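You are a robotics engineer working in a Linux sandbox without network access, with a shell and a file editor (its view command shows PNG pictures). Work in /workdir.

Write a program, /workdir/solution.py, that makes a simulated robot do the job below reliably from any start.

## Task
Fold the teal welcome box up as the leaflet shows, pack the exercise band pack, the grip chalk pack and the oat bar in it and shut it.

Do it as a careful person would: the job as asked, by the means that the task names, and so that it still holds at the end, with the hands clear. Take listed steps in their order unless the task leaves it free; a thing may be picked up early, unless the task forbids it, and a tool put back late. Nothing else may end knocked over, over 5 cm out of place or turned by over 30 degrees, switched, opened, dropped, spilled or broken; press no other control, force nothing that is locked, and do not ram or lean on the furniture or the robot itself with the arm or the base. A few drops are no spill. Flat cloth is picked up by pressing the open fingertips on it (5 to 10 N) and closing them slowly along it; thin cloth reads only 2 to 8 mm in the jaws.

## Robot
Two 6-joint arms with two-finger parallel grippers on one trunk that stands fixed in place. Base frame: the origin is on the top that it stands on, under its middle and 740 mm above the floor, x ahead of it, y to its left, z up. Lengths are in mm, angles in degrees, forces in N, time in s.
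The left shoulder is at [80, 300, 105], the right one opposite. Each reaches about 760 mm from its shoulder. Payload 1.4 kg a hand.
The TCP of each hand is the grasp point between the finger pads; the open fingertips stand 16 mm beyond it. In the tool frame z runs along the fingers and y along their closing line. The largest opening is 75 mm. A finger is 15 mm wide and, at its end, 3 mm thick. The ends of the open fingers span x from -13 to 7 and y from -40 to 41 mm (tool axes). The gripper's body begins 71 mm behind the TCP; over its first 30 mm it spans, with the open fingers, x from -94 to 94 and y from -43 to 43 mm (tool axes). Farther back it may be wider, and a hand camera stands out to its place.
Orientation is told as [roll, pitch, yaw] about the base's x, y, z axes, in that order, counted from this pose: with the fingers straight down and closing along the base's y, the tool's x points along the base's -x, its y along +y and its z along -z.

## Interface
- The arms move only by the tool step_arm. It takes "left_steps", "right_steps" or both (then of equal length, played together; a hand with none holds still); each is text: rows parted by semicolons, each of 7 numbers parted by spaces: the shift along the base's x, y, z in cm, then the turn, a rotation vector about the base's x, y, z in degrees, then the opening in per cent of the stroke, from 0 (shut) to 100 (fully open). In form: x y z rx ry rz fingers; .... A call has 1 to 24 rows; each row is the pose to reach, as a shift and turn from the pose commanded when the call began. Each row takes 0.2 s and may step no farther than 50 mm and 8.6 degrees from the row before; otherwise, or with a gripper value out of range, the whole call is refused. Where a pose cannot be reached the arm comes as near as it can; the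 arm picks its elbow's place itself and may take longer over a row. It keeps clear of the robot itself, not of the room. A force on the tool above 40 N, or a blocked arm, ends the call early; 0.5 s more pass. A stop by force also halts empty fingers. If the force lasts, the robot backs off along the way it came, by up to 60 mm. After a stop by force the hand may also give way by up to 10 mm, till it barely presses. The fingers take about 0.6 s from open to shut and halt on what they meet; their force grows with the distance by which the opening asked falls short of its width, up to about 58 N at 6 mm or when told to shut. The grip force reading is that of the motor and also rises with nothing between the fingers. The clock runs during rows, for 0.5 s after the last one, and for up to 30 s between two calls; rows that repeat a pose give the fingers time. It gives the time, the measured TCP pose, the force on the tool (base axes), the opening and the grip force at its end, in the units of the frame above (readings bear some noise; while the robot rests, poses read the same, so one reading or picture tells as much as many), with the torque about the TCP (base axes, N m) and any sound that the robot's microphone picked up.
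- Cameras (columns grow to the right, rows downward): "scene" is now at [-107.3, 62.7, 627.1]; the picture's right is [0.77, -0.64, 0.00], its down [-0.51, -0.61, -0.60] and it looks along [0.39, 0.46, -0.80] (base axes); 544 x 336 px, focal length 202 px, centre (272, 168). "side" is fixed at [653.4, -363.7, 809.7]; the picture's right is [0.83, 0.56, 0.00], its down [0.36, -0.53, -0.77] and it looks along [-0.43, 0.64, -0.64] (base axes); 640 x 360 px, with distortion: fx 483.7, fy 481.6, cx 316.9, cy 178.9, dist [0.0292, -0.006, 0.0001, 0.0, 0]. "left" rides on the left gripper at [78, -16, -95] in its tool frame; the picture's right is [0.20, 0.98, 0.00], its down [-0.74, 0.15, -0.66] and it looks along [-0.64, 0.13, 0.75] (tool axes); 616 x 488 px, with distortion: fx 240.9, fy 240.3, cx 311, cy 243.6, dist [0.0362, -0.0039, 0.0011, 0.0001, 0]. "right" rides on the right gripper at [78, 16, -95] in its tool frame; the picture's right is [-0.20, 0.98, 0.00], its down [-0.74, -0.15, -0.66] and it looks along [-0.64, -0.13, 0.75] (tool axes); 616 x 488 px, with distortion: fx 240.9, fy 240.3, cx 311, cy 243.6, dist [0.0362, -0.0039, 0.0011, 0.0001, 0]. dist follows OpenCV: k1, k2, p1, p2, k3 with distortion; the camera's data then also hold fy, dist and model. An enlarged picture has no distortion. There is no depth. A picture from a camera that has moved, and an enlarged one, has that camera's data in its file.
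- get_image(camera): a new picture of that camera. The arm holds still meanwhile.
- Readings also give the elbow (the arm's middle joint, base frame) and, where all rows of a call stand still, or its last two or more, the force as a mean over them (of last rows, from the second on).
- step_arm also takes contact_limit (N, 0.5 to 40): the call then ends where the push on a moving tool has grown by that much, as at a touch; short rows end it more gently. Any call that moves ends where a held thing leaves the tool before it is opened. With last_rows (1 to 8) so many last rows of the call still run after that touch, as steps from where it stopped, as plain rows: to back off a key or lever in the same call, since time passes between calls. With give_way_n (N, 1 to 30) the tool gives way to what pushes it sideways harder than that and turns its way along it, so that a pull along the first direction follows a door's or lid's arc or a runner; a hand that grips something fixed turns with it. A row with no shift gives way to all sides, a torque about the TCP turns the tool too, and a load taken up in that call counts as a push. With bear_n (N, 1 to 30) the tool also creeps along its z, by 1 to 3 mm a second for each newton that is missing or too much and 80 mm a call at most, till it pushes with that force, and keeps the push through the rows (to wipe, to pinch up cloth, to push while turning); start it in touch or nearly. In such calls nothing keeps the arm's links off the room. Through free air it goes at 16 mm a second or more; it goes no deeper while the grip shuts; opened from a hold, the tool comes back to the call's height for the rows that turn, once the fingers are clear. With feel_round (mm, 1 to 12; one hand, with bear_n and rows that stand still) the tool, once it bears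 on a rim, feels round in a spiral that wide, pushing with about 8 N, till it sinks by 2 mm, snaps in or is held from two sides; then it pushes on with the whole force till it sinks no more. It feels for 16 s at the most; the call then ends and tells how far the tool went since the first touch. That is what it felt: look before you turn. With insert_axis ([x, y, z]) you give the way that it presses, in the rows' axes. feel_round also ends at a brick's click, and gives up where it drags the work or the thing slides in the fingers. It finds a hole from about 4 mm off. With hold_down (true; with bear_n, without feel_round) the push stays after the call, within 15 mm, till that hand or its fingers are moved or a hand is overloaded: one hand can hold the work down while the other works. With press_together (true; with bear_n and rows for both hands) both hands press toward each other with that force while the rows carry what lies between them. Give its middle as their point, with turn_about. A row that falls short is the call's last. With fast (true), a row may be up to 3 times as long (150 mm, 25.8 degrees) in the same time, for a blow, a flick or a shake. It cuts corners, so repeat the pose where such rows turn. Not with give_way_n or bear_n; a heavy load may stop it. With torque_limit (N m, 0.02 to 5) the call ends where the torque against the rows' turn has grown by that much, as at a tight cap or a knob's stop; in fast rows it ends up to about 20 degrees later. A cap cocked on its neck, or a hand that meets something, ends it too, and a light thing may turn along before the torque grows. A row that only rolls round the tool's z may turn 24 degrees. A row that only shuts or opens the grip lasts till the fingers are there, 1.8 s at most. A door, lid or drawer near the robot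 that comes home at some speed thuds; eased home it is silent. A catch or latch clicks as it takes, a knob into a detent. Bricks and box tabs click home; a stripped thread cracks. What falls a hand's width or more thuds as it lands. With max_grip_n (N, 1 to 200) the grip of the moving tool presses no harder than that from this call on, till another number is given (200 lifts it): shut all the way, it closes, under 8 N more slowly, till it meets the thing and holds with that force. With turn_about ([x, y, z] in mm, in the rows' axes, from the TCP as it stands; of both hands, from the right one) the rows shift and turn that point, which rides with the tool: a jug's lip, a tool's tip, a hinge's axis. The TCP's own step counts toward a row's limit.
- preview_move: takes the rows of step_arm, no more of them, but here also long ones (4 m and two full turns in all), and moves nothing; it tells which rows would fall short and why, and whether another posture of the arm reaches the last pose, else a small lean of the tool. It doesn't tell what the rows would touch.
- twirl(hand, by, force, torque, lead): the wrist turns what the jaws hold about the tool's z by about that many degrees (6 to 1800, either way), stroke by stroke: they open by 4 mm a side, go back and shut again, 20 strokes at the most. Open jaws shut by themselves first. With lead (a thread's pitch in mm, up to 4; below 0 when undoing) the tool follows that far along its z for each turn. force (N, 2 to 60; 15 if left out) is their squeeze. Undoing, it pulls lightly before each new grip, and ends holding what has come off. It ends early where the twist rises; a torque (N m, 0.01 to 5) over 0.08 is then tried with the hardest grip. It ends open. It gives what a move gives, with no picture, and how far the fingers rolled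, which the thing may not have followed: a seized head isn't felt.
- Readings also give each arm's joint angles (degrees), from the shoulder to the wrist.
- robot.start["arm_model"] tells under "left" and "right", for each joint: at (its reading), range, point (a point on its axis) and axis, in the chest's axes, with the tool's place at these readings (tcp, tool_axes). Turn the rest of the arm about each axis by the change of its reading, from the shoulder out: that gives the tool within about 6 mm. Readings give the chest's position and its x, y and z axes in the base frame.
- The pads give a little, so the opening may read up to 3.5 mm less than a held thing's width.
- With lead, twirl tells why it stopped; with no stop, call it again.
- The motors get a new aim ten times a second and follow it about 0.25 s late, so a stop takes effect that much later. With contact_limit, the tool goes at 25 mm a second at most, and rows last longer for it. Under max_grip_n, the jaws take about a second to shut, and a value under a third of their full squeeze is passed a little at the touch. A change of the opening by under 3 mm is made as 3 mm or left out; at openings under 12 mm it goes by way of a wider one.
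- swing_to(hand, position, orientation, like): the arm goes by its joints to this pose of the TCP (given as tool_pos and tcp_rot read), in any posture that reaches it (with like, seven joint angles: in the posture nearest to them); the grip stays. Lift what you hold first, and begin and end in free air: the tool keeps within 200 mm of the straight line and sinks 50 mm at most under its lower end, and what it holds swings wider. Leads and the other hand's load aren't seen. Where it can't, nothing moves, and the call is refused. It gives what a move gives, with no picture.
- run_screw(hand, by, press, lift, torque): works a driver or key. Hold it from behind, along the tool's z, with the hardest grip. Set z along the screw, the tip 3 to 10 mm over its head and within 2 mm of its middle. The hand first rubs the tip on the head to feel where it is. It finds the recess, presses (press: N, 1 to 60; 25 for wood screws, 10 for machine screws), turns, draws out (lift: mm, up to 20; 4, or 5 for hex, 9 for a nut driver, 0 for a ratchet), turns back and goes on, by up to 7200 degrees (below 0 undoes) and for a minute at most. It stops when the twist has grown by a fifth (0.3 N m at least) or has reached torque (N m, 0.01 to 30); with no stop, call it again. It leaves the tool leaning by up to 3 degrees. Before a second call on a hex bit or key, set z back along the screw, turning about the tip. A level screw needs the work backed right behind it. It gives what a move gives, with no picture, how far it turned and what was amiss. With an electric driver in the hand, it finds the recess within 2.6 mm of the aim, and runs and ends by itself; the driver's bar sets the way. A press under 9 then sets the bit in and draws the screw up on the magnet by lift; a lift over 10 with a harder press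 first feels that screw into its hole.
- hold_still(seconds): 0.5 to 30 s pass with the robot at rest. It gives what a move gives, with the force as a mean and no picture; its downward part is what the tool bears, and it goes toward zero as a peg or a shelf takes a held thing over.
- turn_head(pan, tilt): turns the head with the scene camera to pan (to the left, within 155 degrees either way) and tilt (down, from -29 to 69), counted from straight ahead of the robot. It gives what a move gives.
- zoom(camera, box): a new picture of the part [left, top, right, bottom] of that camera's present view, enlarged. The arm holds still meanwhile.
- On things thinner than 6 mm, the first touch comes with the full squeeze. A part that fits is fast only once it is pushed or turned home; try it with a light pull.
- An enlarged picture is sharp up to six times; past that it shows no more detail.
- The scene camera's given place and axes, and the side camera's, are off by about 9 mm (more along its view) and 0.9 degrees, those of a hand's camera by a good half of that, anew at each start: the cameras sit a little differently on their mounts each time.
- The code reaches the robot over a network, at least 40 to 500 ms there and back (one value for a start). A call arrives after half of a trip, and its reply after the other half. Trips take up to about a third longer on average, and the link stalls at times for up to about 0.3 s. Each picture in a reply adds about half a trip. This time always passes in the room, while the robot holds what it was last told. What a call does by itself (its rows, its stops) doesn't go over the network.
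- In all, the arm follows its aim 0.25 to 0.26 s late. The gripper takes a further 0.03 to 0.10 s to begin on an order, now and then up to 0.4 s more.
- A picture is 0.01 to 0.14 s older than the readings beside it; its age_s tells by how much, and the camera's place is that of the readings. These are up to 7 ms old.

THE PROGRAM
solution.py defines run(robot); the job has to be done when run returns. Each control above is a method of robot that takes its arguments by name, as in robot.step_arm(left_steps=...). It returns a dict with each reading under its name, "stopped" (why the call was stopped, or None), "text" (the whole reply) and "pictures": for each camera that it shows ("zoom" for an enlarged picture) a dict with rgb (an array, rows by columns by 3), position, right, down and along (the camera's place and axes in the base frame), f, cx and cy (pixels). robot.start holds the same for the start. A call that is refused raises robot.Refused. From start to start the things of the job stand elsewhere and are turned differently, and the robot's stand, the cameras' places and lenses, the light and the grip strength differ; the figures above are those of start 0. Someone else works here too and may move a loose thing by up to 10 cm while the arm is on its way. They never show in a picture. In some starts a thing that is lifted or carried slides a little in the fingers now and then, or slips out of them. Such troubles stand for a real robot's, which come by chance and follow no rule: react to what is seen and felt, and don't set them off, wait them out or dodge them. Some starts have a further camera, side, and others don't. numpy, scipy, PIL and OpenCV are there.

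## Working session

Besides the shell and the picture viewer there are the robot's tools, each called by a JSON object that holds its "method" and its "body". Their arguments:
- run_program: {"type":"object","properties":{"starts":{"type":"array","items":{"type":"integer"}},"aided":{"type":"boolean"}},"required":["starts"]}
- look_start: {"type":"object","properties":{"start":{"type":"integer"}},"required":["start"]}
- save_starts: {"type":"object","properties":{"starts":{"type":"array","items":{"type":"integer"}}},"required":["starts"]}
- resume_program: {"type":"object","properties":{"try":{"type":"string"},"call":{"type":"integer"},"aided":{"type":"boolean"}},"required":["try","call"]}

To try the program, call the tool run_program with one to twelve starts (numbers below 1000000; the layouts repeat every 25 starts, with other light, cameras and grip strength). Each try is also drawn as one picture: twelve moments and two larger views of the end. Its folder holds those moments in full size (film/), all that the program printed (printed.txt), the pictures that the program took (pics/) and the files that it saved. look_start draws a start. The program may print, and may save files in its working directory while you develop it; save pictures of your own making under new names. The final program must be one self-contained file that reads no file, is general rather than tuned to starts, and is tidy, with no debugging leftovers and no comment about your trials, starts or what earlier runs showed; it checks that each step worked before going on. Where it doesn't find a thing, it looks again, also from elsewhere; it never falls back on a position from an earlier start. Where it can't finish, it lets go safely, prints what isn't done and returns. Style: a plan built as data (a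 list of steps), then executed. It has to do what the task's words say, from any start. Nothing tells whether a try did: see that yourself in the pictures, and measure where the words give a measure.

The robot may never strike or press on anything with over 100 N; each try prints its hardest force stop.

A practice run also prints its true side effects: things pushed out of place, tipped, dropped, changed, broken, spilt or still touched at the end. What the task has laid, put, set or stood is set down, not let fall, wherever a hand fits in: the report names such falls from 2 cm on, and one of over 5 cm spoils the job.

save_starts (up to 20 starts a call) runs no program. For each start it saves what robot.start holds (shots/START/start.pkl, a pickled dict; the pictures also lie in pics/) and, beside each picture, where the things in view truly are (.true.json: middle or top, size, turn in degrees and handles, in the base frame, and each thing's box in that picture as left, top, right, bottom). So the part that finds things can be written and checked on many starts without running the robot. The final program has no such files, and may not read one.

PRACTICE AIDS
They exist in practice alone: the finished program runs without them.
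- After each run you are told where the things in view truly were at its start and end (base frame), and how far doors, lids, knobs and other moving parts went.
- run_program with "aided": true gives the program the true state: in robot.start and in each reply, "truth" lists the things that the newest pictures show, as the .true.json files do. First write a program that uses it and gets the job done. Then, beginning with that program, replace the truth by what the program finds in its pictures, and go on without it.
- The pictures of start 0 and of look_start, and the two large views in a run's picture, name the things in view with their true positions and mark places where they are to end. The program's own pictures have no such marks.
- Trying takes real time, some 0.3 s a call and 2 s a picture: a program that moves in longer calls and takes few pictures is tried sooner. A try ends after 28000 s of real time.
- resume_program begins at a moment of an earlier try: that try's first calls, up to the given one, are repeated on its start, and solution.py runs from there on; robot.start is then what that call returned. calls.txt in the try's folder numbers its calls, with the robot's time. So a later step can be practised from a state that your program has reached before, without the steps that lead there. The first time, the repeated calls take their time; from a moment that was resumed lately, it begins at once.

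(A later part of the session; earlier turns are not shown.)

```bash
cd /workdir; cat src/d_cal.py src/e_act.py
```

```text
# --------------------------------------------------------------- calibration

EDGE = 335
APEX = vec(4.5, 39, 16.8)
HEAD_SPREAD = vec(7, 7, 11, 0.6, 0.6, 0.6)
SPANS = (45, 35, 25, 16, 10, 6, 4, 3, 3)


class Eyes(Body):
    """The cameras, and the errors of cameras and arms as measured on the flat blank."""

    def __init__(self, robot):
        super().__init__(robot)
        self.head_err = np.zeros(6)
        self.head = {k: v for k, v in robot.start["pictures"]["scene"].items() if k != "rgb"}
        self.head_size = vec(*robot.start["pictures"]["scene"]["rgb"].shape[1::-1])
        self.places = []      # (x, y, yaw) of the blank, each time it lay somewhere new
        self.views = []
        self.tips = []
        self.box = None
        self.folds = {}       # the angle of each crease
        self.shown = {}       # for each panel, the rim points that agreed in the newest picture and that should have

    def head_camera(self, given, err=None):
        e, A = self.head_err if err is None else err, cam_axes(given)
        return given["position"] + A @ e[:3], A @ rot(e[3:])

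    def face(self, point):
        """Turn the head toward a point and return its whole picture."""
        d = point - vec(-120, 0, 620)
        self.note(self.robot.turn_head(pan=float(heading(d)), tilt=float(min(68, heading([np.hypot(*d[:2]), -d[2]])))))
        given = self.robot.get_image(camera="scene")["pictures"]["scene"]
        self.head = {k: v for k, v in given.items() if k != "rgb"}
        return placed(given, *self.head_camera(given))

    def close_up(self, point, half):
        """An enlarged head picture that reaches about half to each side of a point."""
        cam = placed(self.head, *self.head_camera(self.head))
        size = self.head_size * min(0.5, half * cam["f"] / ((point - cam["position"]) @ cam["along"]) / self.head_size[0])
        middle = np.clip(project(cam, point), size, self.head_size - size)
        given = self.robot.zoom(camera="scene", box=[int(v) for v in (*(middle - size), *(middle + size))])["pictures"]["zoom"]
        return dict(placed(given, *self.head_camera(given)), given={k: v for k, v in given.items() if k != "rgb"})

    def hand_view(self, hand, box=None):
        arm = self.arms[hand]
        if box is None:
            given = self.robot.get_image(camera=hand)["pictures"][hand]
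        else:
            given = self.robot.zoom(camera=hand, box=box)["pictures"]["zoom"]
        return placed(given, *arm.camera(way=arm.way))

    def see_tips(self, hand):
        """Measure where the open fingertips stand in the hand's own camera."""
        arm, lens = self.arms[hand], self.arms[hand].lens
        cam = placed(self.hand_view(hand, [int(lens["cx"] + d) if i % 2 == 0 else int(lens["cy"] + d)
                                           for i, d in enumerate((-125, -110, 125, 88))]), *arm.mount)
        found = [find_tip(cam, np.zeros(3), np.eye(3), side) for side in (1, -1)]
        if found[0] is None or found[1] is None or abs(np.linalg.norm(found[0] - found[1]) / cam["f"] - 0.575) > 0.08:
            return False
        del cam["rgb"]
        self.tips.append((hand, cam, np.array(found)))
        return True

    def add_view(self, source, cam, spread=(10, 10, 10, 3, 3, 3)):
        """Measure a camera's place against the flat blank and keep it for adjust."""
        start = in_box(cam, self.box)
        x, info, agree = fit_outline(cam, lambda x: shifted(start, x), spread, SPANS)
        if agree < 70:
            return False
        found = shifted(start, x)
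        floor = np.diag(vec(0.5, 0.5, 0.5, 0.12, 0.12, 0.12) ** 2) * (0.05 if source == "scene" else 1)
        weight = np.linalg.cholesky(np.linalg.inv(np.linalg.inv(info + 1e-3 * np.eye(6)) + floor)).T
        state = cam["given"] if source == "scene" else (self.arms[source].q, self.arms[source].way)
        self.views.append((source, state, len(self.places) - 1, found["position"], cam_axes(found), weight))
        return True

    def adjust(self):
        """Find the errors of head and arms, and the blank's places, that best explain all views."""
        n = len(ARM_SPREAD)
        spread = np.r_[HEAD_SPREAD, ARM_SPREAD, ARM_SPREAD]
        known = {}

        def split(x):
            e = x[:len(spread)] * spread
            return {"scene": e[:6], "left": e[6:6 + n], "right": e[6 + n:]}, x[len(spread):].reshape(-1, 3)

        def miss(x):
            errs, places = split(x)
            out = [x[:len(spread)]]
            for i, (source, state, k, p, A, weight) in enumerate(self.views):
                key = (i, errs[source].tobytes(), places[k].tobytes())
                if key not in known:
                    at, axes = (self.head_camera(state, errs[source]) if source == "scene"
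                                else self.arms[source].camera(state[0], errs[source], state[1]))
                    R = rot_z(-places[k][2])
                    turn = np.degrees(cv2.Rodrigues(R @ axes @ A.T)[0].ravel())
                    known[key] = weight @ np.r_[R @ (at - [*places[k][:2], 0]) - p, turn]
                out.append(known[key])
            for hand, cam, found in self.tips:
                e, (p, A) = errs[hand], self.arms[hand].mount
                seen = project(placed(cam, p + e[:3], rot(e[3:6]) @ A), [APEX, APEX * [1, -1, 1]])
                out.append(((seen - found) * 135 / cam["f"] / 0.3).ravel())
            return np.concatenate(out)

        x = np.r_[np.r_[self.head_err, self.arms["left"].err, self.arms["right"].err] / spread, np.ravel(self.places)]
        x = least_squares(miss, x, max_nfev=4).x
        fit = least_squares(miss, x, loss="soft_l1", f_scale=3, max_nfev=8)
        errs, places = split(fit.x)
        self.head_err, self.places, self.box = errs["scene"], list(places), places[-1].copy()
        for h in HANDS:
            self.arms[h].err = errs[h]
        return fit

    def to_base(self, *P):
        """A point given in box axes."""
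        return rot_z(self.box[2]) @ vec(*P).ravel() + [self.box[0], self.box[1], 0]

    def find_blank(self, near):
        """Find the flat blank with the head camera and take it as lying in a new place."""
        for point in (near, vec(200, 150, 0), vec(200, -50, 0), vec(150, 350, 0)):
            box = search_blank(self.face(point))
            if box is None:
                continue
            self.box = box
            self.places.append(box)
            if self.add_view("scene", self.close_up(self.to_base(50, 0, 0), 330)):
                self.adjust()
                return
            self.places.pop()
        raise Trouble("the flat box is not to be seen")

    def observe(self, spread=None, place=(8, 8, 3), at=(30, 0, 25), half=270):
        """Measure the box's place, and the creases named in spread, with the head camera."""
        balls = np.vstack([part for arm in self.arms.values() for part in arm.spheres(arm.q)])
        cam = self.close_up(self.to_base(*at), half)
        self.box, self.folds, errors, self.shown = fit_box(cam, self.box, self.folds, {"box": place, **(spread or {})}, balls, SPANS[2:])
        print('  seen #%d' % self.robot.n, self.box, ' '.join('%s=%.0f(%.1f,%d/%d)' % (''.join(w[0] for w in n.split()), self.folds[n], errors[n], *self.shown[n]) for n in spread or {}), '|', self.robot.angles())
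        return errors

    def survey(self, hand, count):
        """Look at the flat blank from a number of well spread postures of one arm."""
        arm, rng = self.arms[hand], np.random.default_rng(SIGN[hand] + 2)
        outline = FLAT_POINTS @ rot_z(self.box[2]).T + [*self.box[:2], 0]
        good = []
        for _ in range(400):
            p = self.to_base(*rng.uniform([-90, -110, 55], [90, 110, 150]))
            lean = [rng.uniform(-35, 35), rng.uniform(-55, 20), 0]
            R = rot_z(heading(p - arm.points[0])) @ rot(lean) @ rot_z(rng.uniform(-95, 95)) @ DOWN
            cam = placed(arm.lens, p + R @ arm.mount[0], R @ arm.mount[1])
            u, v = project(cam, outline).T
            if ((u > 0) & (u < 2 * cam["cx"]) & (v > 0) & (v < cam["cy"] + 15)).sum() < 110 or cam["position"][2] < 110:
                continue
            q, miss = arm.reach(p + R[:, 2] * TIP, R)
            if miss < 0.5 and np.minimum(q - arm.lo, arm.hi - q).min() > 3 and self.clearance(hand, q) > 45:
                good.append(q)
            if len(good) >= 60:
                break
        chosen = [good[0]]
        while len(chosen) < count:
            chosen.append(max(good, key=lambda q: min(np.linalg.norm((q - c) * [1.5, 1.5, 1, 1.5, 1.5, 0.7]) for c in chosen)))
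        while chosen:
            q = chosen.pop(int(np.argmin([np.abs(c - arm.aim).max() for c in chosen])))
            self.swing(hand, q)
            self.add_view(hand, self.hand_view(hand))
            if len(chosen) == count - 2:
                self.adjust()
        self.adjust()

    def limb_room(self, hand, q, box):
        """Room between a wrist and forearm at joints q and a box that stands at (x, y, yaw)."""
        own, limbs = self.arms[hand].spheres(q)
        return card_room((np.vstack([own[-2:], limbs[-4:]])[:, :3] - [*box[:2], 0]) @ rot_z(box[2]), self.folds) - 36

    def box_room(self, hand, q, grip):
        """Room between an arm at joints q and the box or the table."""
        p, R = self.arms[hand].tip(q)
        points = hand_points(hand, 0.75 * grip) @ R.T + p
        least = np.where(points[:, 0] < EDGE + 5, points[:, 2], 99).min()
        if self.box is None:
            return least
        return min(least, card_room((points - [*self.box[:2], 0]) @ rot_z(self.box[2]), self.folds), self.limb_room(hand, q, self.box))

    def swing(self, hand, q, grip=None):
        """Go to joints q by the joints, arching the way as far as it takes to stay clear of the box and the robot."""
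        arm, ways = self.arms[hand], []
        wide = max(arm.grip, arm.grip if grip is None else grip)
        wanted = min(30, *(self.box_room(hand, joints, wide) - 2 for joints in (q, arm.aim)))
        tight = min(15, *(self.clearance(hand, joints) - 1 for joints in (q, arm.aim)))
        tucked = (q + arm.aim) / 2
        tucked[1:5] = 25, 72, 80, 90
        for up, out, via in [(up, out, via) for via in ([], [tucked]) for up, out in (
                (0, 0), (30, 0), (60, 0), (0, 60), (100, 0), (60, 60), (100, 100), (150, 0), (150, 100))]:
            lift = vec(0, out * SIGN[hand], up)
            ends = [arm.solve(p + lift, R, joints, 40.0)[0] for joints in (arm.aim, q) for p, R in [arm.tip(joints)]]
            stations = [arm.aim, ends[0], *via, ends[1], q] if up or out else [arm.aim, *via, q]
            rows = [row for a, b in zip(stations, stations[1:]) for row in arm.arc(b, grip, a)]
            checked = [joints for (a, *_), (b, *_) in zip([(arm.aim,)] + rows, rows) for joints in ((a + b) / 2, b)]
            spare = min(min(self.box_room(hand, joints, wide) - wanted, self.clearance(hand, joints) - tight) for joints in checked)
            ways.append((spare, rows))
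            if spare >= 0:
                break
        spare, rows = max(ways, key=lambda way: way[0])
        if spare < 0: print('  tight swing', hand, spare, wanted, tight)
        return self.play(free=True, **{hand: rows})


# ------------------------------------------------------------------- motions

BRINK = vec(300, 60, -90)
PLACE = vec(272, 0, 0)
PRESS_SPOTS = [vec(-x, y * s) for s in (1, -1) for x, y in (
    (0, 180), (0, 120), (30, 120), (-30, 120), (80, 105), (82, 55), (80, 0), (-82, 55), (-80, 105), (-140, 50), (-190, 50), (-190, 0), (-240, 30))]


def hand_axes(side, azimuth, tilt, roll=0):
    """Tool axes as given, or for side -1 their mirror image."""
    return pointing(side * azimuth, tilt, roll if side > 0 else 180 - roll)


class Hands(Eyes):
    """The basic motions."""

    side = 1

    def go(self, hand, p, R, grip=None):
        q, miss = self.arms[hand].reach(p, R)
        if miss > 8:
            raise Trouble(f"the {hand} arm does not reach {np.round(p)}")
        self.swing(hand, q, grip)

    def keyed(self, P, azimuth, tilt, roll=0, grip=None, push=(0, 0, 0)):
        """A pose for line, from a key in box axes. While side is -1, keys stand for their mirror image."""
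        mirror, B = vec(1, self.side, 1), rot_z(self.box[2])
        return self.to_base(P * mirror), B @ hand_axes(self.side, azimuth, tilt, roll), grip, B @ (push * mirror)

    def felt(self, hand):
        """Where the fingertips are, in the axes of keyed."""
        return rot_z(-self.box[2]) @ (self.arms[hand].tip()[0] - [*self.box[:2], 0]) * [1, self.side, 1]

    def move(self, hand, *keys, step=20, **options):
        return self.play(**{hand: self.arms[hand].line([self.keyed(*key) for key in keys], step)}, **options)

    def go_to(self, hand, *key):
        self.go(hand, *self.keyed(*key)[:3])

    def park(self, *hands):
        for h in hands:
            self.go(h, vec(230, 335 * SIGN[h], 70), hand_axes(SIGN[h], -90, 0, 0))

    def shove(self, goal):
        """Press the flat blank with both hands and slide it to goal (x, y, yaw), if two good spots to press are found."""
        def spot(point, t, z=0):
            x, y, yaw = self.box + (goal - self.box) * t
            return rot_z(yaw) @ vec(*point, 0) + [x, y, z]

        def fits(hand, point):
            ways = [spot(point, t) for t in np.linspace(0, 1, 5)]
            return all(125 < x < 312 and np.hypot(x - 60, y - 300 * SIGN[hand]) > 185 and -170 < y * SIGN[hand] < 330 for x, y, _ in ways)

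        pairs = [(a, b) for a in PRESS_SPOTS if fits("left", a) for b in PRESS_SPOTS if fits("right", b)
                 if min((spot(a, t) - spot(b, t))[1] for t in (0, 1)) > 130 and np.linalg.norm(a - b) > 200]
        if not pairs:
            return False
        points = dict(zip(HANDS, max(pairs, key=lambda pair: np.linalg.norm(pair[0] - pair[1]))))
        n = int(max(np.linalg.norm(spot(p, 1) - spot(p, 0)) for p in points.values()) / 14) + 1
        axes = {h: hand_axes(SIGN[h], -90, 14) for h in HANDS}
        for h in HANDS:
            self.go(h, spot(points[h], 0, 35), axes[h], 0)
        self.play(**{h: self.arms[h].line([(spot(p, 0, 10), axes[h]), (spot(p, 0, 1), axes[h], 0, -6 * EZ)], 8) for h, p in points.items()})
        for k in range(0, n, 4):
            rows = {}
            for h, p in points.items():
                z, ts = self.arms[h].tip()[0][2], np.arange(k + 1, min(k + 4, n) + 1) / n
                rows[h] = self.arms[h].line([(spot(p, t, z), axes[h], 0, 4 * unit(spot(p, t) - spot(p, t - 0.01)) - 7 * EZ) for t in ts])
            if self.play(**rows):
                break
        self.play(**{h: self.arms[h].line([(p, axes[h]), (p + EZ * 50, axes[h])]) for h in HANDS for p in [self.arms[h].tip()[0]]})
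        return True

    def lay_out(self):
        """Bring the flat blank between the arms, with one side over the table's edge."""
        near = vec(170, 200, 0)
        for _ in range(10):
            self.find_blank(near)
            way = BRINK - self.box
            way[2] = wrap(way[2])
            print(self.box, self.robot.angles()[:40])
            if (np.abs(way) < [7, 25, 5]).all():
                return
            if not any(self.shove(self.box + way * part) for part in (1.15, 1, 0.8, 0.6, 0.4, 0.2)):
                break
            self.park(*HANDS)
            near = vec(200, self.box[1] / 2, 0)
        raise Trouble("the flat box does not slide into place")
```

```bash
cd /workdir; cat src/f_fold.py src/dev.py; for f in e15 e16 e17 e18; do echo "#### $f"; cat exp/$f.py; done; cat tools/off.py tools/plan.py tools/mont.py
```

```text
# ------------------------------------------------------------------- folding

def other(hand):
    return "right" if hand == "left" else "left"


def ramp(a, start, end):
    return float(np.clip((a - start) / (end - start), 0, 1))


def between(table, a):
    """The row of a table, less its first column, where that column is a."""
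    table = np.array(table, float)
    return [np.interp(a, table[:, 0], column) for column in table.T[1:]]


def touching(name, folds, point, lean):
    """The key that sets the shut fingertips on the outer face of a panel, and that face's inward normal."""
    R, t = panel_pose(name, folds)
    n, A = R @ EZ, pointing(*lean)
    return (R @ vec(*point, 0) + t - n * (6.5 * abs(n @ A[:, 0]) + 3 * abs(n @ A[:, 1])), *lean, 0, np.zeros(3)), n


def leaning(ahead, inward, camera):
    """Azimuth, tilt and roll of fingers that point so many degrees toward +x and -y, with the camera at a heading."""
    azimuth = heading([ahead, -inward])
    return azimuth, np.hypot(ahead, inward), wrap(camera + 90 - azimuth)


def jaw(P, gap, lean, push=(0, 0, 0)):
    """The key that sets the tip of the finger on the -y side at P."""
    across = pointing(*lean)[:, 1]
    return (P + across * np.sign(across[1]) * gap / 2, *lean, gap / 0.75, vec(*push))


class Folder(Hands):
    def pin(self, hand, x, y, azimuth, tilt, roll, force, height=45):
        """Hold the card down with the shut fingers."""
        lean, arm = (azimuth, tilt, roll, 0), self.arms[hand]
        self.go_to(hand, vec(x, y, height), *lean)
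        self.move(hand, (vec(x, y, 13), *lean))
        self.trim(hand, within=2)
        self.move(hand, (vec(x, y, 4), *lean), (vec(x, y, 3), *lean, -6 * EZ), step=5)
        for _ in range(5):
            lack = force - self.reply[hand + "_ft_force"][2]
            if lack < 2:
                break
            self.play(**{hand: [(arm.aim, arm.grip, arm.push - min(lack, 6) * EZ)]})

    def unpin(self, hand, height=60):
        arm = self.arms[hand]
        p, R = arm.tip()
        self.play(**{hand: arm.line([(p, R), (p + EZ * 12, R), (p + EZ * height - R[:, 2] * [20, 20, 0], R)])})

    def sweep(self, hand, way, angles, force, most=12, chunk=3, tag=None):
        """Lead the fingertips along way(angle), which gives a key and the direction in which the card resists.

        The push in that direction grows with the fingertips' lag. Returns the lag at the end."""
        parts = [angles[k:k + chunk] for k in range(0, len(angles), chunk)]
        for k, part in enumerate(parts + [angles[-1:]] * 3):
            keys = [way(a) for a in part]
            stopped = self.move(hand, *[(*key[:5], key[5] + force * along) for key, along in keys])
            key, along = keys[-1]
            lag = (key[0] - self.felt(hand)) @ along
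            if tag: look(self,'%s %d f%.1f lag%.1f'%(tag,part[-1],force,lag),[hand])
            if stopped or (k >= len(parts) - 1 and (lag < 2 or force >= most)):
                break
            give = self.arms[hand].give(self.keyed(key[0], 0, 0, 0, None, along)[3])
            force = float(np.clip(force + 0.8 * lag / give, 0, most))
        return lag

    def carry(self, goal):
        """Take the box by its front wall and bring it toward goal (x, y, yaw), as far as a wrist can turn."""
        start, turn, options = self.box.copy(), wrap(goal[2] - self.box[2]), []

        def held(box, y, roll, z=37):
            return rot_z(box[2]) @ vec(-54, y, z) + [*box[:2], 0], pointing(box[2], 0, roll)

        for hand, y, roll, by in [(h, y, r, t) for h in HANDS for y in (-32, 32) for r in (0, 180) for t in (turn, turn - 360 * np.sign(turn))]:
            arm, way = self.arms[hand], []
            q = arm.reach(*held(start, y, roll))[0]
            for t in np.linspace(0, 1, 19):
                box = start + vec(*(goal[:2] - start[:2]), by) * t
                q, miss = arm.solve(*held(box, y, roll), q)
                if miss > 1 or abs(q[5]) > 110 or min(self.clearance(hand, q), self.limb_room(hand, q, box)) < 15:
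                    break
                way.append(box)
            if way:
                options.append((abs(wrap(goal[2] - way[-1][2])) + np.linalg.norm(goal[:2] - way[-1][:2]) + abs(by) / 100, hand, y, roll, way))
        _, hand, y, roll, way = min(options, key=lambda option: option[0])
        arm, (p, R) = self.arms[hand], held(start, y, roll, 22)
        aside = rot_z(start[2]) @ EX * min(0, 22 - 57.5 * cosd(self.folds["front"]))
        self.go(hand, p + aside + 55 * EZ, R, 100)
        self.play(**{hand: arm.line([(p + aside, R), (p, R, 45), (p + 5 * EZ, R, 25), (p + 11 * EZ, R, 0), (p + 12 * EZ, R, 0)])})
        self.play(**{hand: arm.line([held(box, y, roll, 34) for box in way], 14, 5)})
        self.box = way[-1].copy()
        p, R = held(self.box, y, roll, 34)
        self.play(**{hand: arm.line([(p, R, 20), (p, R, 60), (p, R, 100), (p, R, 100), (p - rot_z(self.box[2]) @ EX * 10 + 50 * EZ, R)])})
        self.park(hand)

    def dwell(self, seconds):
        """A crease that is held bent for a while springs back less."""
        self.note(self.robot.hold_still(seconds=seconds))

    def lift_front(self):
        """Lift the overhanging end of the front wall, so that it stays partly up."""
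        def way(a):
            R, t = panel_pose("front", {"front": a})
            return (R @ vec(-102, 66, 4 * ramp(a, 10, 50) - 7) + t, 0, 60, 0, 0, np.zeros(3)), R @ EZ

        self.go_to("left", vec(-138, 66, 25), 0, 60, 0, 0)
        self.move("left", (vec(-132, 66, -20), 0, 60, 0), (vec(-102, 66, -18), 0, 60, 0))
        self.sweep("left", way, np.arange(3, 118, 6), 3, 7, tag='front')
        self.move("left", *[way(a)[0] for a in range(105, 34, -10)], (vec(-115, 60, 32), 0, 60, 0))
        self.folds["front"] = 60

    def lift_lid(self):
        """Lift the overhanging tuck, so that the back wall rises with the lid and stays partly up."""
        def way(a):
            folds, lean = {"back": a, "lid": min(a, 10)}, between([(0, 180, 60, 180), (70, 180, 58, 180), (120, 180, 40, 180)], a)
            R, t = panel_pose("tuck", folds)
            return (R @ vec(252, 62, 6 * ramp(a, 20, 60) - 9) + t, *lean, 0, np.zeros(3)), R @ EZ

        self.go_to("right", vec(292, 62, 25), 180, 60, 180, 0)
        self.move("right", (vec(288, 62, -26), 180, 60, 180), (vec(252, 62, -24), 180, 60, 180))
        self.sweep("right", way, np.arange(0, 115, 6), 1, 3, tag='lid')
        self.dwell(3)
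        self.move("right", *[way(a)[0] for a in range(105, 34, -10)], (vec(230, 40, 80), 180, 60, 180))
        self.folds["back"] = 60

    def wall_way(self, wall, a):
        lean = (0, 62, 0) if wall == "front" else (180, *between([(70, 62), (135, 42)], a), 180)
        return touching(wall, {wall: a}, (-98 if wall == "front" else 100, 0 if wall == "back" else 18), lean)

    def bend_wall(self, wall, hand):
        """Bend a wall that is partly up over as far as it goes."""
        P, *lean = self.wall_way(wall, 50)[0][:5]
        self.go_to(hand, P * [1.4, 1, 1], *lean)
        self.sweep(hand, lambda a: self.wall_way(wall, a), np.arange(51, 136, 6), 3, 7, tag=wall)
        self.folds[wall] = 135

    def let_go(self, hand, name, angle):
        """Let a panel that the fingertips hold bent rise with them, till they have turned back about its crease by angle."""
        arm, (parent, point, axis, _) = self.arms[hand], PANELS[name]
        A, t = panel_pose(parent, self.folds)
        p, R = arm.tip()
        pivot, axis = self.to_base(A @ vec(*point, 1.5) + t), rot_z(self.box[2]) @ A @ axis
        self.play(**{hand: arm.line([(pivot + rot(-axis * a) @ (p - pivot), R) for a in np.linspace(0, angle, 7)])})

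    def ear_way(self, wall, e):
        leans = {"front": [(45, -45, 30, 0), (80, -56, 35, -4), (125, -58, 34, -4), (150, -70, 27, -10)],
                 "back": [(-15, -124, 38, 34), (0, -106, 41, 16), (25, -90, 42, 0), (50, -63, 45, -27), (80, -45, 43, -45), (100, -43, 43, -45), (130, -27, 45, -48)]}
        name = f"left {wall} ear"
        return touching(name, {wall: self.folds[wall], name: e}, (70 if wall == "back" else -70, 125), between(leans[wall], e))

    def fold_ear(self, wall, hand, until=160, seconds=10):
        """Push an ear round and hold it overbent."""
        name = f"{hand} {wall} ear"
        start = self.folds.get(name, 0) - 22
        (P, *lean), _ = self.ear_way(wall, start)
        self.go_to(hand, P - pointing(*lean[:3])[:, 2] * 45, *lean)
        self.move(hand, (P, *lean))
        self.sweep(hand, lambda e: self.ear_way(wall, e), np.linspace(start + 10, until, int((until - start) / 9)), 1.5, 5, 4, tag=name)
        self.dwell(seconds)
        self.move(hand, *[self.ear_way(wall, e)[0] for e in range(until - 10, 59, -10)])
        (P, *lean), _ = self.ear_way(wall, 60)
        self.move(hand, (P - pointing(*lean[:3])[:, 2] * 50, *lean))
        self.folds[name] = 88

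    def rise_way(self, w, floor=0):
        """The back of the inner finger lifts the free edge of the side's flap."""
        R, t = panel_pose("left wall", {"left wall": w})
        below = 9 * ramp(w, 35, 80)
        P = R @ vec(0, 207, 0) + t + [0, 2.5, floor - below]
        return jaw(P, 60, leaning(20, 21 * ramp(w, 3, 40) - 1, 180), R @ vec(0, -3.5 * ramp(w, 75, 35), 0)), R @ EZ

    def roll_way(self, a, wall=89):
        """The inner finger rolls the inner wall over, while the outer finger comes to hold the outer wall."""
        top = min(90, 0.62 * a)
        R, t = panel_pose("left inner", {"left wall": wall, "left top": top, "left inner": a - top})
        P = R @ vec(0, 198, 0) + t + [-7 * ramp(a, 0, 80), 2.5 * max(0, cosd(a)), 0]
        ahead, inward, outer = between([(0, 20, 20, 150), (45, 28, 20, 116), (90, 33, 16, 104), (120, 33, 12, 93), (150, 33, 8, 90), (180, 33, 2, 89)], a)
        return jaw(P, min(70, (outer + 89 - wall - P[1]) / cosd(inward)), leaning(ahead, inward, 180)), R @ EZ

    def hold_front(self, hand):
        """Pinch the front wall, which stands it upright, and press the box on the table."""
        lean = leaning(0, 14, 90)
        P = on_panel("front", self.folds, -88, 52, 1.5)
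        self.go_to(hand, P + [-6, 10, 45], *lean, 80)
        self.move(hand, (P + [-6, 0, -3], *lean), (P + [-3, 0, -3], *lean, 40), (P + [0, 0, -3], *lean, 20), (vec(-55, 52, 33), *lean, 0),
                  *[(vec(-54, 52, 33), *lean, 0, -force * EZ) for force in (0, 0, 3, 6)], max_grip_n=200)
        self.move(hand, (vec(-54, 52, 33), *lean, 0, -11 * EZ))
        self.folds["front"] = 90

    def release(self, hand, gap=50, height=50):
        """Stop pressing, open the jaws and draw the hand back."""
        arm = self.arms[hand]
        p, R = arm.tip()
        self.play(**{hand: arm.line([(p, R), (p, R, 25), *[(p, R, gap / 0.75)] * 3, (p - R[:, 2] * height, R)])})

    def hold_back_ear(self, hand):
        """Pinch the back ear and draw it down to the floor, which stands the back wall upright."""
        def key(angle, grip=0, push=0):
            folds = {"back": angle, "left back ear": 90}
            P = on_panel("left back ear", folds, 76, 115, 1.5)
            return (P, *leaning(40 + 8 * ramp(angle, 90, 70), 2, 180), grip, -push * EZ)

        first = self.folds["back"]
        P, *lean = key(first)[:4]
        self.go_to(hand, P + [-25, 0, 55], *lean, 40)
        self.move(hand, (P + [-8, 0, 20], *lean), key(first, 40))
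        self.move(hand, *[key(first)] * 6, max_grip_n=14)
        look(self,'pinch',[hand])
        self.move(hand, *[key(a, 0, 5 * ramp(a, first, 92)) for a in np.linspace(first, 92, 6)], key(92, 0, 7))
        look(self,'upright',[hand])
        self.folds["back"] = 91

    def raise_side(self, hand):
        lean = leaning(20, -1, 180)
        self.go_to(hand, *jaw(vec(0, 222, 30), 60, lean)[:5])
        self.move(hand, jaw(vec(0, 222, 10), 60, lean))
        self.trim(hand)
        self.move(hand, jaw(vec(0, 222, 3), 60, lean), jaw(vec(0, 222, 0), 60, lean, -2 * EZ), step=5)
        floor = self.felt(hand)[2]
        self.move(hand, jaw(vec(0, 209.5, floor), 60, lean, (0, -4, -2)), step=2.5)
        look(self,'edge',[hand])
        self.sweep(hand, lambda w: self.rise_way(w, floor), np.linspace(4, 92, 20), 1.2, 2.5, 5, tag='rise')

    def roll_half(self, hand):
        self.sweep(hand, self.roll_way, np.linspace(8, 92, 10), 2, 3, 5, tag='roll')
        self.move(hand, *[(*key[:5], 2.5 * n) for wall in (84, 79, 74) for key, n in [self.roll_way(92, wall)]])

    def roll_home(self, hand):
        for part in np.linspace(94, 180, 15).reshape(-1, 3):
            self.move(hand, *[(*key[:5], 2.5 * ramp(a, 170, 130) * n) for a in part for key, n in [self.roll_way(a, 74 + 15 * ramp(a, 88, 108))]])
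            look(self,'roll %d'%part[-1],[hand])

import pickle, os
np.set_printoptions(suppress=True, precision=1, linewidth=200)
class Spy:
    def __init__(s,robot): s._r=robot; s.start=robot.start; s.Refused=robot.Refused; s.n=0; s.T={}; s.fresh=set(); s._up(robot.start)
    def _up(s,r):
        if r.get('truth'): s.fresh=set()
        for t in r.get('truth',[]):
            k=t['name'].replace('teal welcome box','').strip() or 'box'; s.T[k]=t; s.fresh.add(k)
        if r.get('stopped'): print('STOP call',s.n,r['stopped'][:90])
        for l in r.get('text','').split('\n'):
            if ':' not in l or not any(l.startswith(x) for x in ('clock','left_','right_','chest','head','left joints','right joints')):
                if l and l!='taken' and 'stops so far' not in l and 'stopped in row' not in l and 'times;' not in l and 'enlarged' not in l: print('  TEXT',s.n,l[:200])
        return r
    def __getattr__(s,name):
        def f(**kw):
            s.n+=1; return s._up(getattr(s._r,name)(**kw))
        return f
    def angles(s):
        b=s.T.get('box')
        if not b: return ''
        return 'box %d,%d,%d y%d t%s '%(*b['centre'],wrap(b['yaw']+90),b.get('tilt'))+' '.join('%s=%.0f'%(''.join(w[0] for w in n.split())+('' if n in s.fresh else '?'),t['now']) for n,t in sorted(s.T.items()) if 'now' in t and abs(t['now'])>1.5)
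def show(b,tag,hands=HANDS):
    for h in hands:
        a=b.arms[h]; p,R=a.pose(); p1,R1=a.pose(a.aim); t=p+R[:,2]*TIP
        print(tag,h[0],'#%d'%b.robot.n,'tip',t,'off',t-p1-R1[:,2]*TIP,'dq',a.q-a.aim,'F',np.array(b.reply[h+'_ft_force']),'gap',b.gap(h))
def save(b,name):
    r=b.robot; b.robot=None; rep=b.reply; b.reply={k:v for k,v in rep.items() if k!='pictures'}
    pickle.dump((b.__dict__|{'arms':{h:a.__dict__ for h,a in b.arms.items()}},r.n,r.T),open(name+'.pkl','wb')); b.robot=r; print('CHECKPOINT',name,'call',r.n)
def restore(cls,robot,path):
    d,n,T=pickle.load(open(path,'rb')); b=cls.__new__(cls); b.folds={}; b.__dict__.update(d); arms={}
    for h,x in d['arms'].items(): arms[h]=Arm.__new__(Arm); arms[h].push=np.zeros(3); arms[h].__dict__.update(x)
    b.arms=arms; b.robot=Spy(robot); b.robot.n=n; b.robot.T=T|b.robot.T; return b


def preview(b,h,poses):
    a=b.arms[h]; p0,R0=a.chain(a.told)[:2]
    t='; '.join(' '.join('%.3f'%v for v in (*(p-p0)/10,*rotvec(R@R0.T),a.grip)) for p,R in poses)
    b.robot.n+=1; return b.robot._r.preview_move(**{h+'_steps':t})['text']

def tipbox(b,h):
    p,R=b.arms[h].pose(); return rot_z(-b.box[2])@(p+R[:,2]*TIP-[*b.box[:2],0])
def look(b,tag,hands=(),at=(0,0,20),half=260):
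    b.close_up(b.to_base(*at),half)
    print(tag,'#%d'%b.robot.n,*['%s%s F%s g%.1f'%(h[0],b.felt(h),rot_z(-b.box[2])@np.array(b.reply[h+'_ft_force'])*[1,b.side,1],b.gap(h)) for h in hands],b.robot.angles())
#### e15
def run(robot):
    b=Folder(Spy(robot)); L=b.arms['left']; A=b.arms['right']
    b.play(free=True,left=L.line([(vec(240,420,110),rot_z(30)@DOWN)]),right=A.line([(vec(250,-330,85),rot_z(60)@DOWN)]))
    b.lay_out()
    for h in HANDS:
        b.play(**{h:b.arms[h].line([(*b.arms[h].tip(),100)]*3)}); print(b.see_tips(h))
    for h in HANDS:
        b.survey(h,7); b.park(h)
    b.lay_out()
    print(b.box,b.head_err,L.err,A.err,len(b.views),sep='\n'); f=b.adjust(); print(f.cost,len(f.fun))
    save(b,'cal')
#### e16
def run(robot):
    b=restore(Folder,robot,'/workdir/runs/039_start0/cal.pkl'); L=b.arms['left']; A=b.arms['right']
    b.pin('right',5,10,180,45,180,20); look(b,'pin',['right'])
    b.lift_front(); look(b,'rest',['right'])
    b.bend_wall('front','left')
    k,n=b.wall_way('front',135); p=b.felt('left')
    b.move('left',(p,*k[1:5],vec(4,0,-6)))
    b.unpin('right')
    b.move('left',(p,*k[1:5],vec(4,0,-11))); look(b,'hold',['left'])
    b.lift_lid(); look(b,'rest',['left'])
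    b.bend_wall('back','right'); b.dwell(25); look(b,'held',HANDS)
    b.let_up('back','right'); b.let_up('front','left'); b.park(*HANDS)
    b.observe({'front':8,'back':8,'lid':8,'tuck':5}); save(b,'walls')
#### e17
def run(robot):
    b=restore(Folder,robot,'/workdir/runs/041_start0/s2.pkl')
    for h in HANDS:
        b.side=-SIGN[h]; b.pin(other(h),0,30,-90,28,-90,18); b.side=SIGN[h]
        for w in ('back','front'):
            b.fold_ear(w,h); b.observe({'front':4,'back':4,'%s %s ear'%(h,w):15})
        b.park(h); b.unpin(other(h)); b.park(other(h)); b.observe({'front':4,'back':4,h+' front ear':8,h+' back ear':8}); save(b,'ears'+h)
#### e18
def run(robot):
    b=restore(Folder,robot,'/workdir/runs/042_start0/earsright.pkl')
    h='left'; o='right'
    b.side=-1; b.hold_front(o); look(b,'hold',[o]); b.side=1; b.observe({'front':3,'back':3})
    b.raise_side(h); b.roll_half(h); b.release(o); b.folds.update({'front':83,'left wall':80,'left top':66,'left inner':22,'right back ear':95})
    b.observe({'front':3,'back':3,'right front ear':4,'right back ear':4,'left wall':4,'left top':8,'left inner':8}); save(b,'half')
    b.side=-1; b.hold_back_ear(o); b.side=1; save(b,'pressed')
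    b.roll_home(h)
    k=b.roll_way(180)[0]
    b.move(h,*[(*k[:4],0)]*3,max_grip_n=200); look(b,'shut',[h])
    b.release(h,45,70); look(b,'open',[h])
    b.park(h); b.release(o,30,70); b.park(o); look(b,'end',half=150); save(b,'side1')
import pickle,sys,glob
src=''.join(open(f).read() for f in sorted(glob.glob('/workdir/src/[a-z]_*.py'))+['/workdir/src/dev.py'])
exec(src)
class Fake: pass
def fake(n=0):
    r=Fake(); r.start=pickle.load(open(f'/workdir/shots/{n}/start.pkl','rb')); b=Hands(r); b.box=vec(236,0,0); return b
def F(**k):
    d={}
    for n,v in k.items():
        n=n.replace('_',' ')
        if n in PANELS: d[n]=v
        else: d['left '+n]=d['right '+n]=v
    return d
def saved(path,cls=None):
    r=Fake(); r.start={}; r.Refused=Exception; return restore(cls or Hands,r,'/workdir/runs/'+path)
import json
from PIL import Image
def loadpic(b,png):
    c=json.load(open(png[:-4]+'.json')); c={k:(np.array(v) if isinstance(v,list) else v) for k,v in c.items()}; c['rgb']=np.array(Image.open(png).convert('RGB'))
    return placed(c,*b.head_camera(c))
def overlay(cam,box,folds,balls=np.zeros((0,4)),s=2):
    im=cv2.resize(cam['rgb'],None,fx=s,fy=s,interpolation=cv2.INTER_CUBIC); v=in_box(cam,box)
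    for u in project(v,rim_points(folds,seen_rims(v,folds,balls))[0]): cv2.circle(im,tuple(np.round(u*s-.5).astype(int)),1,(255,0,0),-1)
    return im
def tipfor(name,folds,point,lean):
    R,t=panel_pose(name,folds); n=R@EZ; A=pointing(*lean)
    return R@vec(*point,0)+t-n*(6.5*abs(n@A[:,0])+3*abs(n@A[:,1]))
def rooms(b,hand,q,grip,folds,skip=18):
    p,R=b.arms[hand].tip(q); H=hand_points(hand,grip*.75); H=H[H[:,2]<-skip]; W=H@R.T+p
    on=np.where(W[:,0]<EDGE+3,W[:,2],np.hypot(W[:,0]-EDGE,np.maximum(W[:,2],0))).min()
    P=(W-[*b.box[:2],0])@rot_z(b.box[2]); best=(1e9,'',0)
    for name in PANELS:
        R,t=panel_pose(name,folds); Q=(P-t)@R; u,v=np.clip(Q[:,:2]*2+600.5,0,1199).astype(int).T
        d=np.hypot(OUTSIDE[name][v,u]+np.maximum(np.abs(Q[:,:2]).max(1)-300,0),Q[:,2]-1.5)-1.5; i=d.argmin()
        if d[i]<best[0]: best=(d[i],name,H[i])
    own,limbs=b.arms[hand].spheres(q); d=card_room((np.vstack([own[-2:],limbs[-4:]])[:,:3]-[*b.box[:2],0])@rot_z(b.box[2]),folds)-36
    if d<best[0]: best=(d,'ARM',(0,0,0))
    return best,on
def span(b,hand,key,foldlist,cont=False,skip=18):
    p,R,g,_=b.keyed(*key); a=b.arms[hand]; q,m=a.solve(p,R) if cont else a.reach(p,R); a.aim=q
    rs=[rooms(b,hand,q,g or 0,f,skip) for f in foldlist]
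    print(hand[0],np.round(key[0]).astype(int),np.round(key[1:4]).astype(int),'q',np.round(q).astype(int),'MISS%.0f'%m if m>1 else '','clr%.0f'%b.clearance(hand,q),'T%.0f'%rs[0][1],
      ' '.join('%.0f%s'%(r[0][0],'(%s@%d,%d,%d)'%(''.join(w[:2] for w in r[0][1].split()),*r[0][2]) if r[0][0]<8 else '') for r in rs))
exec(open('/workdir/tools/off.py').read())
import heapq
def ik(tip,R):
    """vectorised left-arm IK; tip (n,3) base, R (n,3,3)"""
    W=tip+R@vec(-43.9,0,-182.3); d=W[:,:2]-[60,300]; h=np.arctan2(d[:,1],d[:,0]); rad=np.hypot(*d.T)-20
    f=np.stack([np.cos(h),np.sin(h),0*h],1); n=np.stack([-np.sin(h),np.cos(h),0*h],1); z=R[:,:,2]
    pu=np.arctan2((z*f).sum(1),z[:,2])%(2*np.pi); q5=90+np.degrees(np.arcsin((z*n).sum(1)))
    a,c=rad-74*np.sin(pu),W[:,2]-105-74*np.cos(pu); D=np.hypot(a,c); L1,L2=264,252.2
    with np.errstate(invalid='ignore'):
        q2=np.degrees(np.arctan2(a,c)-np.arccos((L1**2+D**2-L2**2)/(2*L1*D))); el=180-np.degrees(np.arccos((L1**2+L2**2-D**2)/(2*L1*L2)))
    q3=el+13.8; q4=np.degrees(pu)-q2-q3
    ax5=f*np.cos(pu)[:,None]-np.outer(np.sin(pu),EZ); q6=np.degrees(np.arctan2(-(ax5*R[:,:,1]).sum(1),(ax5*R[:,:,0]).sum(1)))
    return np.stack([-np.degrees(h),q2,q3,q4,q5,q6],1),W
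LO,HI=vec(-140,-40,10,-82,10,-110),vec(165,110,160,82,170,110)
def grid(step=10,tmax=66,hstep=15):
    out=[]
    for lx in np.arange(-70,71,step):
        for ly in np.arange(-70,71,step):
            t=np.hypot(lx,ly)
            if t<=tmax:
                az=heading([lx,ly]) if t else 0
                out+=[(az,t,(c-az+90+180)%360-180) for c in range(0,360,hstep)]
    return np.array(out)
G=grid(); GR=np.array([pointing(*g) for g in G]); GQ=Rotation.from_matrix(GR).as_quat()
def pd(name,pose,P):
    R,t=pose; Q=(P-t)@R; uv=np.clip(Q[...,:2]*2+600.5,0,1199).astype(int)
    o=OUTSIDE[name][uv[...,1],uv[...,0]]+np.maximum(np.abs(Q[...,:2]).max(-1)-300,0)
    return o,Q[...,2]
def scores(box,name,folds,point,gap=0,inner=False,balls=None,finger=0,alt=(),near=35,cap=20):
    """for every orientation: tip and clearance. name None: point is the 3D tip itself. finger +-1: that open finger is at the point"""
    H=hand_points('left',gap); B=rot_z(box[2]); H=H-[0,finger*gap/2,0]
    H=H[(H[:,2]>-80)|(np.arange(len(H))%2==0)]
    if name:
        R,t=panel_pose(name,folds); n=R@EZ*(-1 if inner else 1); c=R@vec(*point,3 if inner else 0)+t
        tips=np.repeat(c[None],len(G),0)
    else: tips=np.repeat(np.array(point,float)[None],len(G),0)
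    mid=lambda tips:tips-GR[:,:,1]*finger*gap/2
    q,W=ik(mid(tips)@B.T+[*box[:2],0],B@GR); ok=((q>LO)&(q<HI)).all(1)
    idx=np.nonzero(ok)[0]; S=np.full(len(G),-99.); why=['']*len(G)
    P=np.einsum('nij,kj->nki',GR[idx],H).astype(np.float32)
    close=np.linalg.norm(H,axis=1)<near
    if name:
        o,z=pd(name,(R,t),P[:,close]+c); z=(3-z) if inner else z
        sh=np.where(o<1.5,z,-99).max(1); tips[idx]-=sh[:,None]*n
    P=P+tips[idx][:,None]
    best=np.full(len(idx),float(cap)); who=np.full(len(idx),'',object)
    def upd(d,w):
        m=d<best; best[m]=d[m]; who[m]=w
    if name: upd(cap+2-sh*1.0,'shift')
    far=H[:,2]<-17
    for f in (folds,*alt):
      for k in PANELS:
        pose=panel_pose(k,f)
        sel=(np.linalg.norm(H,axis=1)>near+12) if k==name else far if (not name) else np.ones(len(H),bool)
        o,z=pd(k,pose,P[:,sel]); d=np.hypot(o,z-1.5)-1.5
        if not name: d=d*np.maximum(1,50/np.maximum(-H[sel,2],1))
        upd(d.min(1)+(6 if k==name else 0),k)
    upd(P[:,H[:,2]<-50,2].min(1),'table')
    Pb=P[:,::5]@B.T+[*box[:2],0]
    ob=np.vstack([POST_BALLS[:8]]+([balls] if balls is not None else []))
    for bl in ob: upd(np.minimum(np.linalg.norm(Pb-bl[:3],axis=2).min(1),np.linalg.norm(W[idx]-bl[:3],axis=1)-45)-bl[3],'robot')
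    S[idx]=best
    for i,w in zip(idx,who): why[i]=w
    return S,tips,q,why
def route(rows,maxturn=26,lam=0.12):
    val=None; back=[]
    for S,*_ in rows:
        gain=np.where(S>-50,S-np.maximum(0,10-S)*3,-1e4)
        if val is None: val=gain; continue
        a=np.nonzero(val>-5e3)[0]; D=np.degrees(2*np.arccos(np.clip(np.abs(GQ@GQ[a].T),0,1)))
        T=val[a][None]-lam*D-0.004*D*D-1e4*(D>maxturn); j=T.argmax(1); back.append(a[j]); val=T.max(1)+gain
    path=[val.argmax()]
    for bk in back[::-1]: path.append(bk[path[-1]])
    return path[::-1]
def report(labels,rows,path):
    for l,(S,tips,q,why),i in zip(labels,rows,path):
        print(l,'tip',np.round(tips[i]).astype(int),'az/tilt/roll',np.round(G[i]).astype(int),'cam',int(round(G[i][0]-90+G[i][2]))%360,'S%.0f'%S[i],why[i],'q',np.round(np.nan_to_num(q[i])).astype(int))
def mirrored_balls(b,key):
    """balls of the right arm at a key (box axes)"""
    a=b.arms['right']; q,m=a.reach(*b.keyed(*key)[:2]); return np.vstack(a.spheres(q))
import sys,glob
from PIL import Image, ImageDraw
# mont.py run pattern cols width [first last]
run=sys.argv[1]; pat=sys.argv[2] if len(sys.argv)>2 else '*'; cols=int(sys.argv[3]) if len(sys.argv)>3 else 3; W=int(sys.argv[4]) if len(sys.argv)>4 else 544
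if run=='last': run=sorted(glob.glob('runs/*'))[-1]
elif not run.startswith('runs'): run=sorted(glob.glob('runs/'+run+'*'))[-1]
fs=[]
for p in pat.split(','): fs+=glob.glob(f'{run}/{p}') if '.' in p else glob.glob(f'{run}/pics/*{p}*.png')
fs=sorted(f for f in set(fs) if '/000_' not in f)
if len(sys.argv)>5: fs=eval('fs['+sys.argv[5]+']')
ims=[Image.open(f).convert('RGB') for f in fs]; ims=[i.resize((W,int(i.height*W/i.width)),Image.LANCZOS) for i in ims]
rows=[ims[i:i+cols] for i in range(0,len(ims),cols)]
im=Image.new('RGB',(W*min(cols,len(ims)),sum(max(i.height for i in r) for r in rows))); y=0;k=0
for r in rows:
    for j,i in enumerate(r):
        ImageDraw.Draw(i).text((3,3),fs[k].split('/')[-1][:-4],fill=(255,255,0)); k+=1
        im.paste(i,(j*W,y))
    y+=max(i.height for i in r)
im.save('tmp/m.png'); print(run,len(fs),im.size)
```

```bash
cd /workdir; ls runs/043_start0 runs/043_start0/pics | head -60; cat runs/043_start0/printed.txt | cut -c1-260; python3 tools/mont.py 043 zoom 4 480
```

```text
runs/043_start0:
calls.txt
film
film.png
pics
printed.txt
risen.pkl
solution.py

runs/043_start0/pics:
298_zoom.json
298_zoom.png
312_zoom.json
312_zoom.png
314_zoom.json
314_zoom.png
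316_zoom.json
316_zoom.png
318_zoom.json
318_zoom.png
320_zoom.json
320_zoom.png
322_zoom.json
322_zoom.png
324_zoom.json
324_zoom.png
326_zoom.json
326_zoom.png
329_zoom.json
329_zoom.png
331_zoom.json
331_zoom.png
333_zoom.json
333_zoom.png
335_zoom.json
335_zoom.png
337_zoom.json
337_zoom.png
339_zoom.json
339_zoom.png
341_zoom.json
341_zoom.png
343_zoom.json
343_zoom.png
345_zoom.json
345_zoom.png
347_zoom.json
347_zoom.png
edge #268 l[ -1.2 240.4   3.6] F[-2.5  7.2  2. ] g59.5 box 281,2,2 y0 t0 bw=67 fw=75 lbe=93 lfe=93 rbe=96 rfe=93
rise 22 f1.2 lag-0.4 #270 l[ -0.1 230.1  43.3] F[-0.1  2.6 -1.5] g59.8 box 281,2,2 y0 t0 bw=67 fw=75 lbe=93 lfe=93 liw=10 low=13 lwt=11 rbe=96 rfe=93
rise 45 f1.1 lag-1.4 #272 l[  0.2 201.7  76.4] F[-0.3  2.4 -1.9] g59.8 box 281,2,2 y0 t0 bw=67 fw=75 lbe=93 lfe=93 liw=12 low=34 lwt=13 rbe=96 rfe=93
rise 68 f0.8 lag-0.7 #274 l[  0.3 162.9  98.5] F[-1.3  2.3 -1.1] g59.8 box 281,2,2 y0 t0 bw=67 fw=75 lbe=93 lfe=93 liw=10 low=59 lwt=11 rbe=96 rfe=93
rise 92 f0.7 lag-1.2 #276 l[  3.1 115.1 104.5] F[-2.1  2.4 -2.3] g59.8 box 281,2,2 y0 t0 bw=67 fw=75 lbe=93 lfe=93 liw=7 low=86 lwt=7 rbe=96 rfe=93
CHECKPOINT risen call 276
roll 25 f2.5 lag-4.3 #278 l[ 4.8 91.7 97.6] F[0.7 3.4 2.6] g67.8 box 281,2,2 y0 t0 bw=67 fw=75 lbe=102 lfe=108 liw=12 low=95 lwt=14 rbe=96 rfe=93
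roll 51 f1.2 lag0.3 #280 l[ 5.  76.3 84.8] F[-0.7  1.6  3. ] g70.7 box 281,2,2 y0 t0 bw=67 fw=75 lbe=105 lfe=113 liw=14 low=95 lwt=32 rbe=96 rfe=93
roll 77 f1.3 lag2.9 #282 l[ 5.4 65.8 67.9] F[1.5 0.1 3.7] g71.0 box 281,2,2 y0 t0 bw=67 fw=74 lbe=109 lfe=112 liw=14 low=95 lwt=55 rbe=96 rfe=93
roll 104 f2.3 lag4.9 #284 l[ 4.4 63.6 50.7] F[0.5 1.8 3.7] g62.7 box 281,2,2 y0 t0 bw=67 fw=74 lbe=109 lfe=109 liw=34 low=94 lwt=62 rbe=96 rfe=93
roll 104 f3.1 lag4.6 #286 l[ 4.3 64.  50.6] F[-0.5 -0.1  3.5] g62.7 box 281,2,2 y0 t0 bw=67 fw=74 lbe=110 lfe=109 liw=34 low=94 lwt=61 rbe=96 rfe=93
roll 104 f3.9 lag1.2 #288 l[ 4.4 64.9 47.3] F[0.5 0.5 2.8] g62.7 box 281,2,2 y0 t0 bw=67 fw=74 lbe=109 lfe=109 liw=42 low=95 lwt=58 rbe=96 rfe=93
roll 122 #290 l[ 3.7 63.2 40.1] F[-0.6  1.2  1.5] g49.9 box 281,2,2 y0 t0 bw=66 fw=74 lbe=103 lfe=102 liw=66 low=93 lwt=50 rbe=96 rfe=93
roll 141 #292 l[ 3.5 69.8 36.1] F[-1.7  2.9  6. ] g35.5 box 281,2,2 y0 t0 bw=66 fw=74 lbe=95 lfe=95 liw=94 low=91 lwt=42 rbe=96 rfe=93
roll 160 #294 l[ 4.8 74.8 34. ] F[-2.4  3.3 10.3] g28.2 box 281,2,2 y0 t0 bw=66 fw=74 lbe=89 lfe=89 liw=110 low=89 lwt=36 rbe=96 rfe=93
roll 180 #296 l[ 5.1 77.4 33.3] F[-2.1 -0.3 10.5] g24.3 box 281,2,2 y0 t0 bw=66 fw=75 lbe=89 lfe=90 liw=114 low=90 lwt=36 rbe=96 rfe=93
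shut #298 l[ 5.2 77.4 33.8] F[-3.4  0.5 12.3] g24.0 box 281,2,2 y0 t0 bw=66 fw=75 lbe=89 lfe=90 liw=114 low=90 lwt=36 rbe=96 rfe=93
0]
left joints allow a turn about the tool's z of: [170.0, -70.0]
chest position: [-0.1, 0.0, 105.1]
chest axes: [[1.0, 0.0, 0.0003], [0.0, 1.0, 0.0], [-0.0003, 0.0, 1.0]]
head pan, tilt: [-0.1, 57.8]
open #300 l[-21.2  81.7  76.6] F[-0.   1.3 -2.5] g29.1 box 277,3,2 y2 t0 bw=66 fw=75 lbe=88 lfe=89 liw=68 low=66 lwt=34 rbe=96 rfe=93
end #302 box 277,3,2 y2 t0 bw=66 fw=75 lbe=88 lfe=89 liw?=68 low=53 lwt?=34 rbe=96 rfe=93
runs/043_start0 19 (1920, 1480)
```

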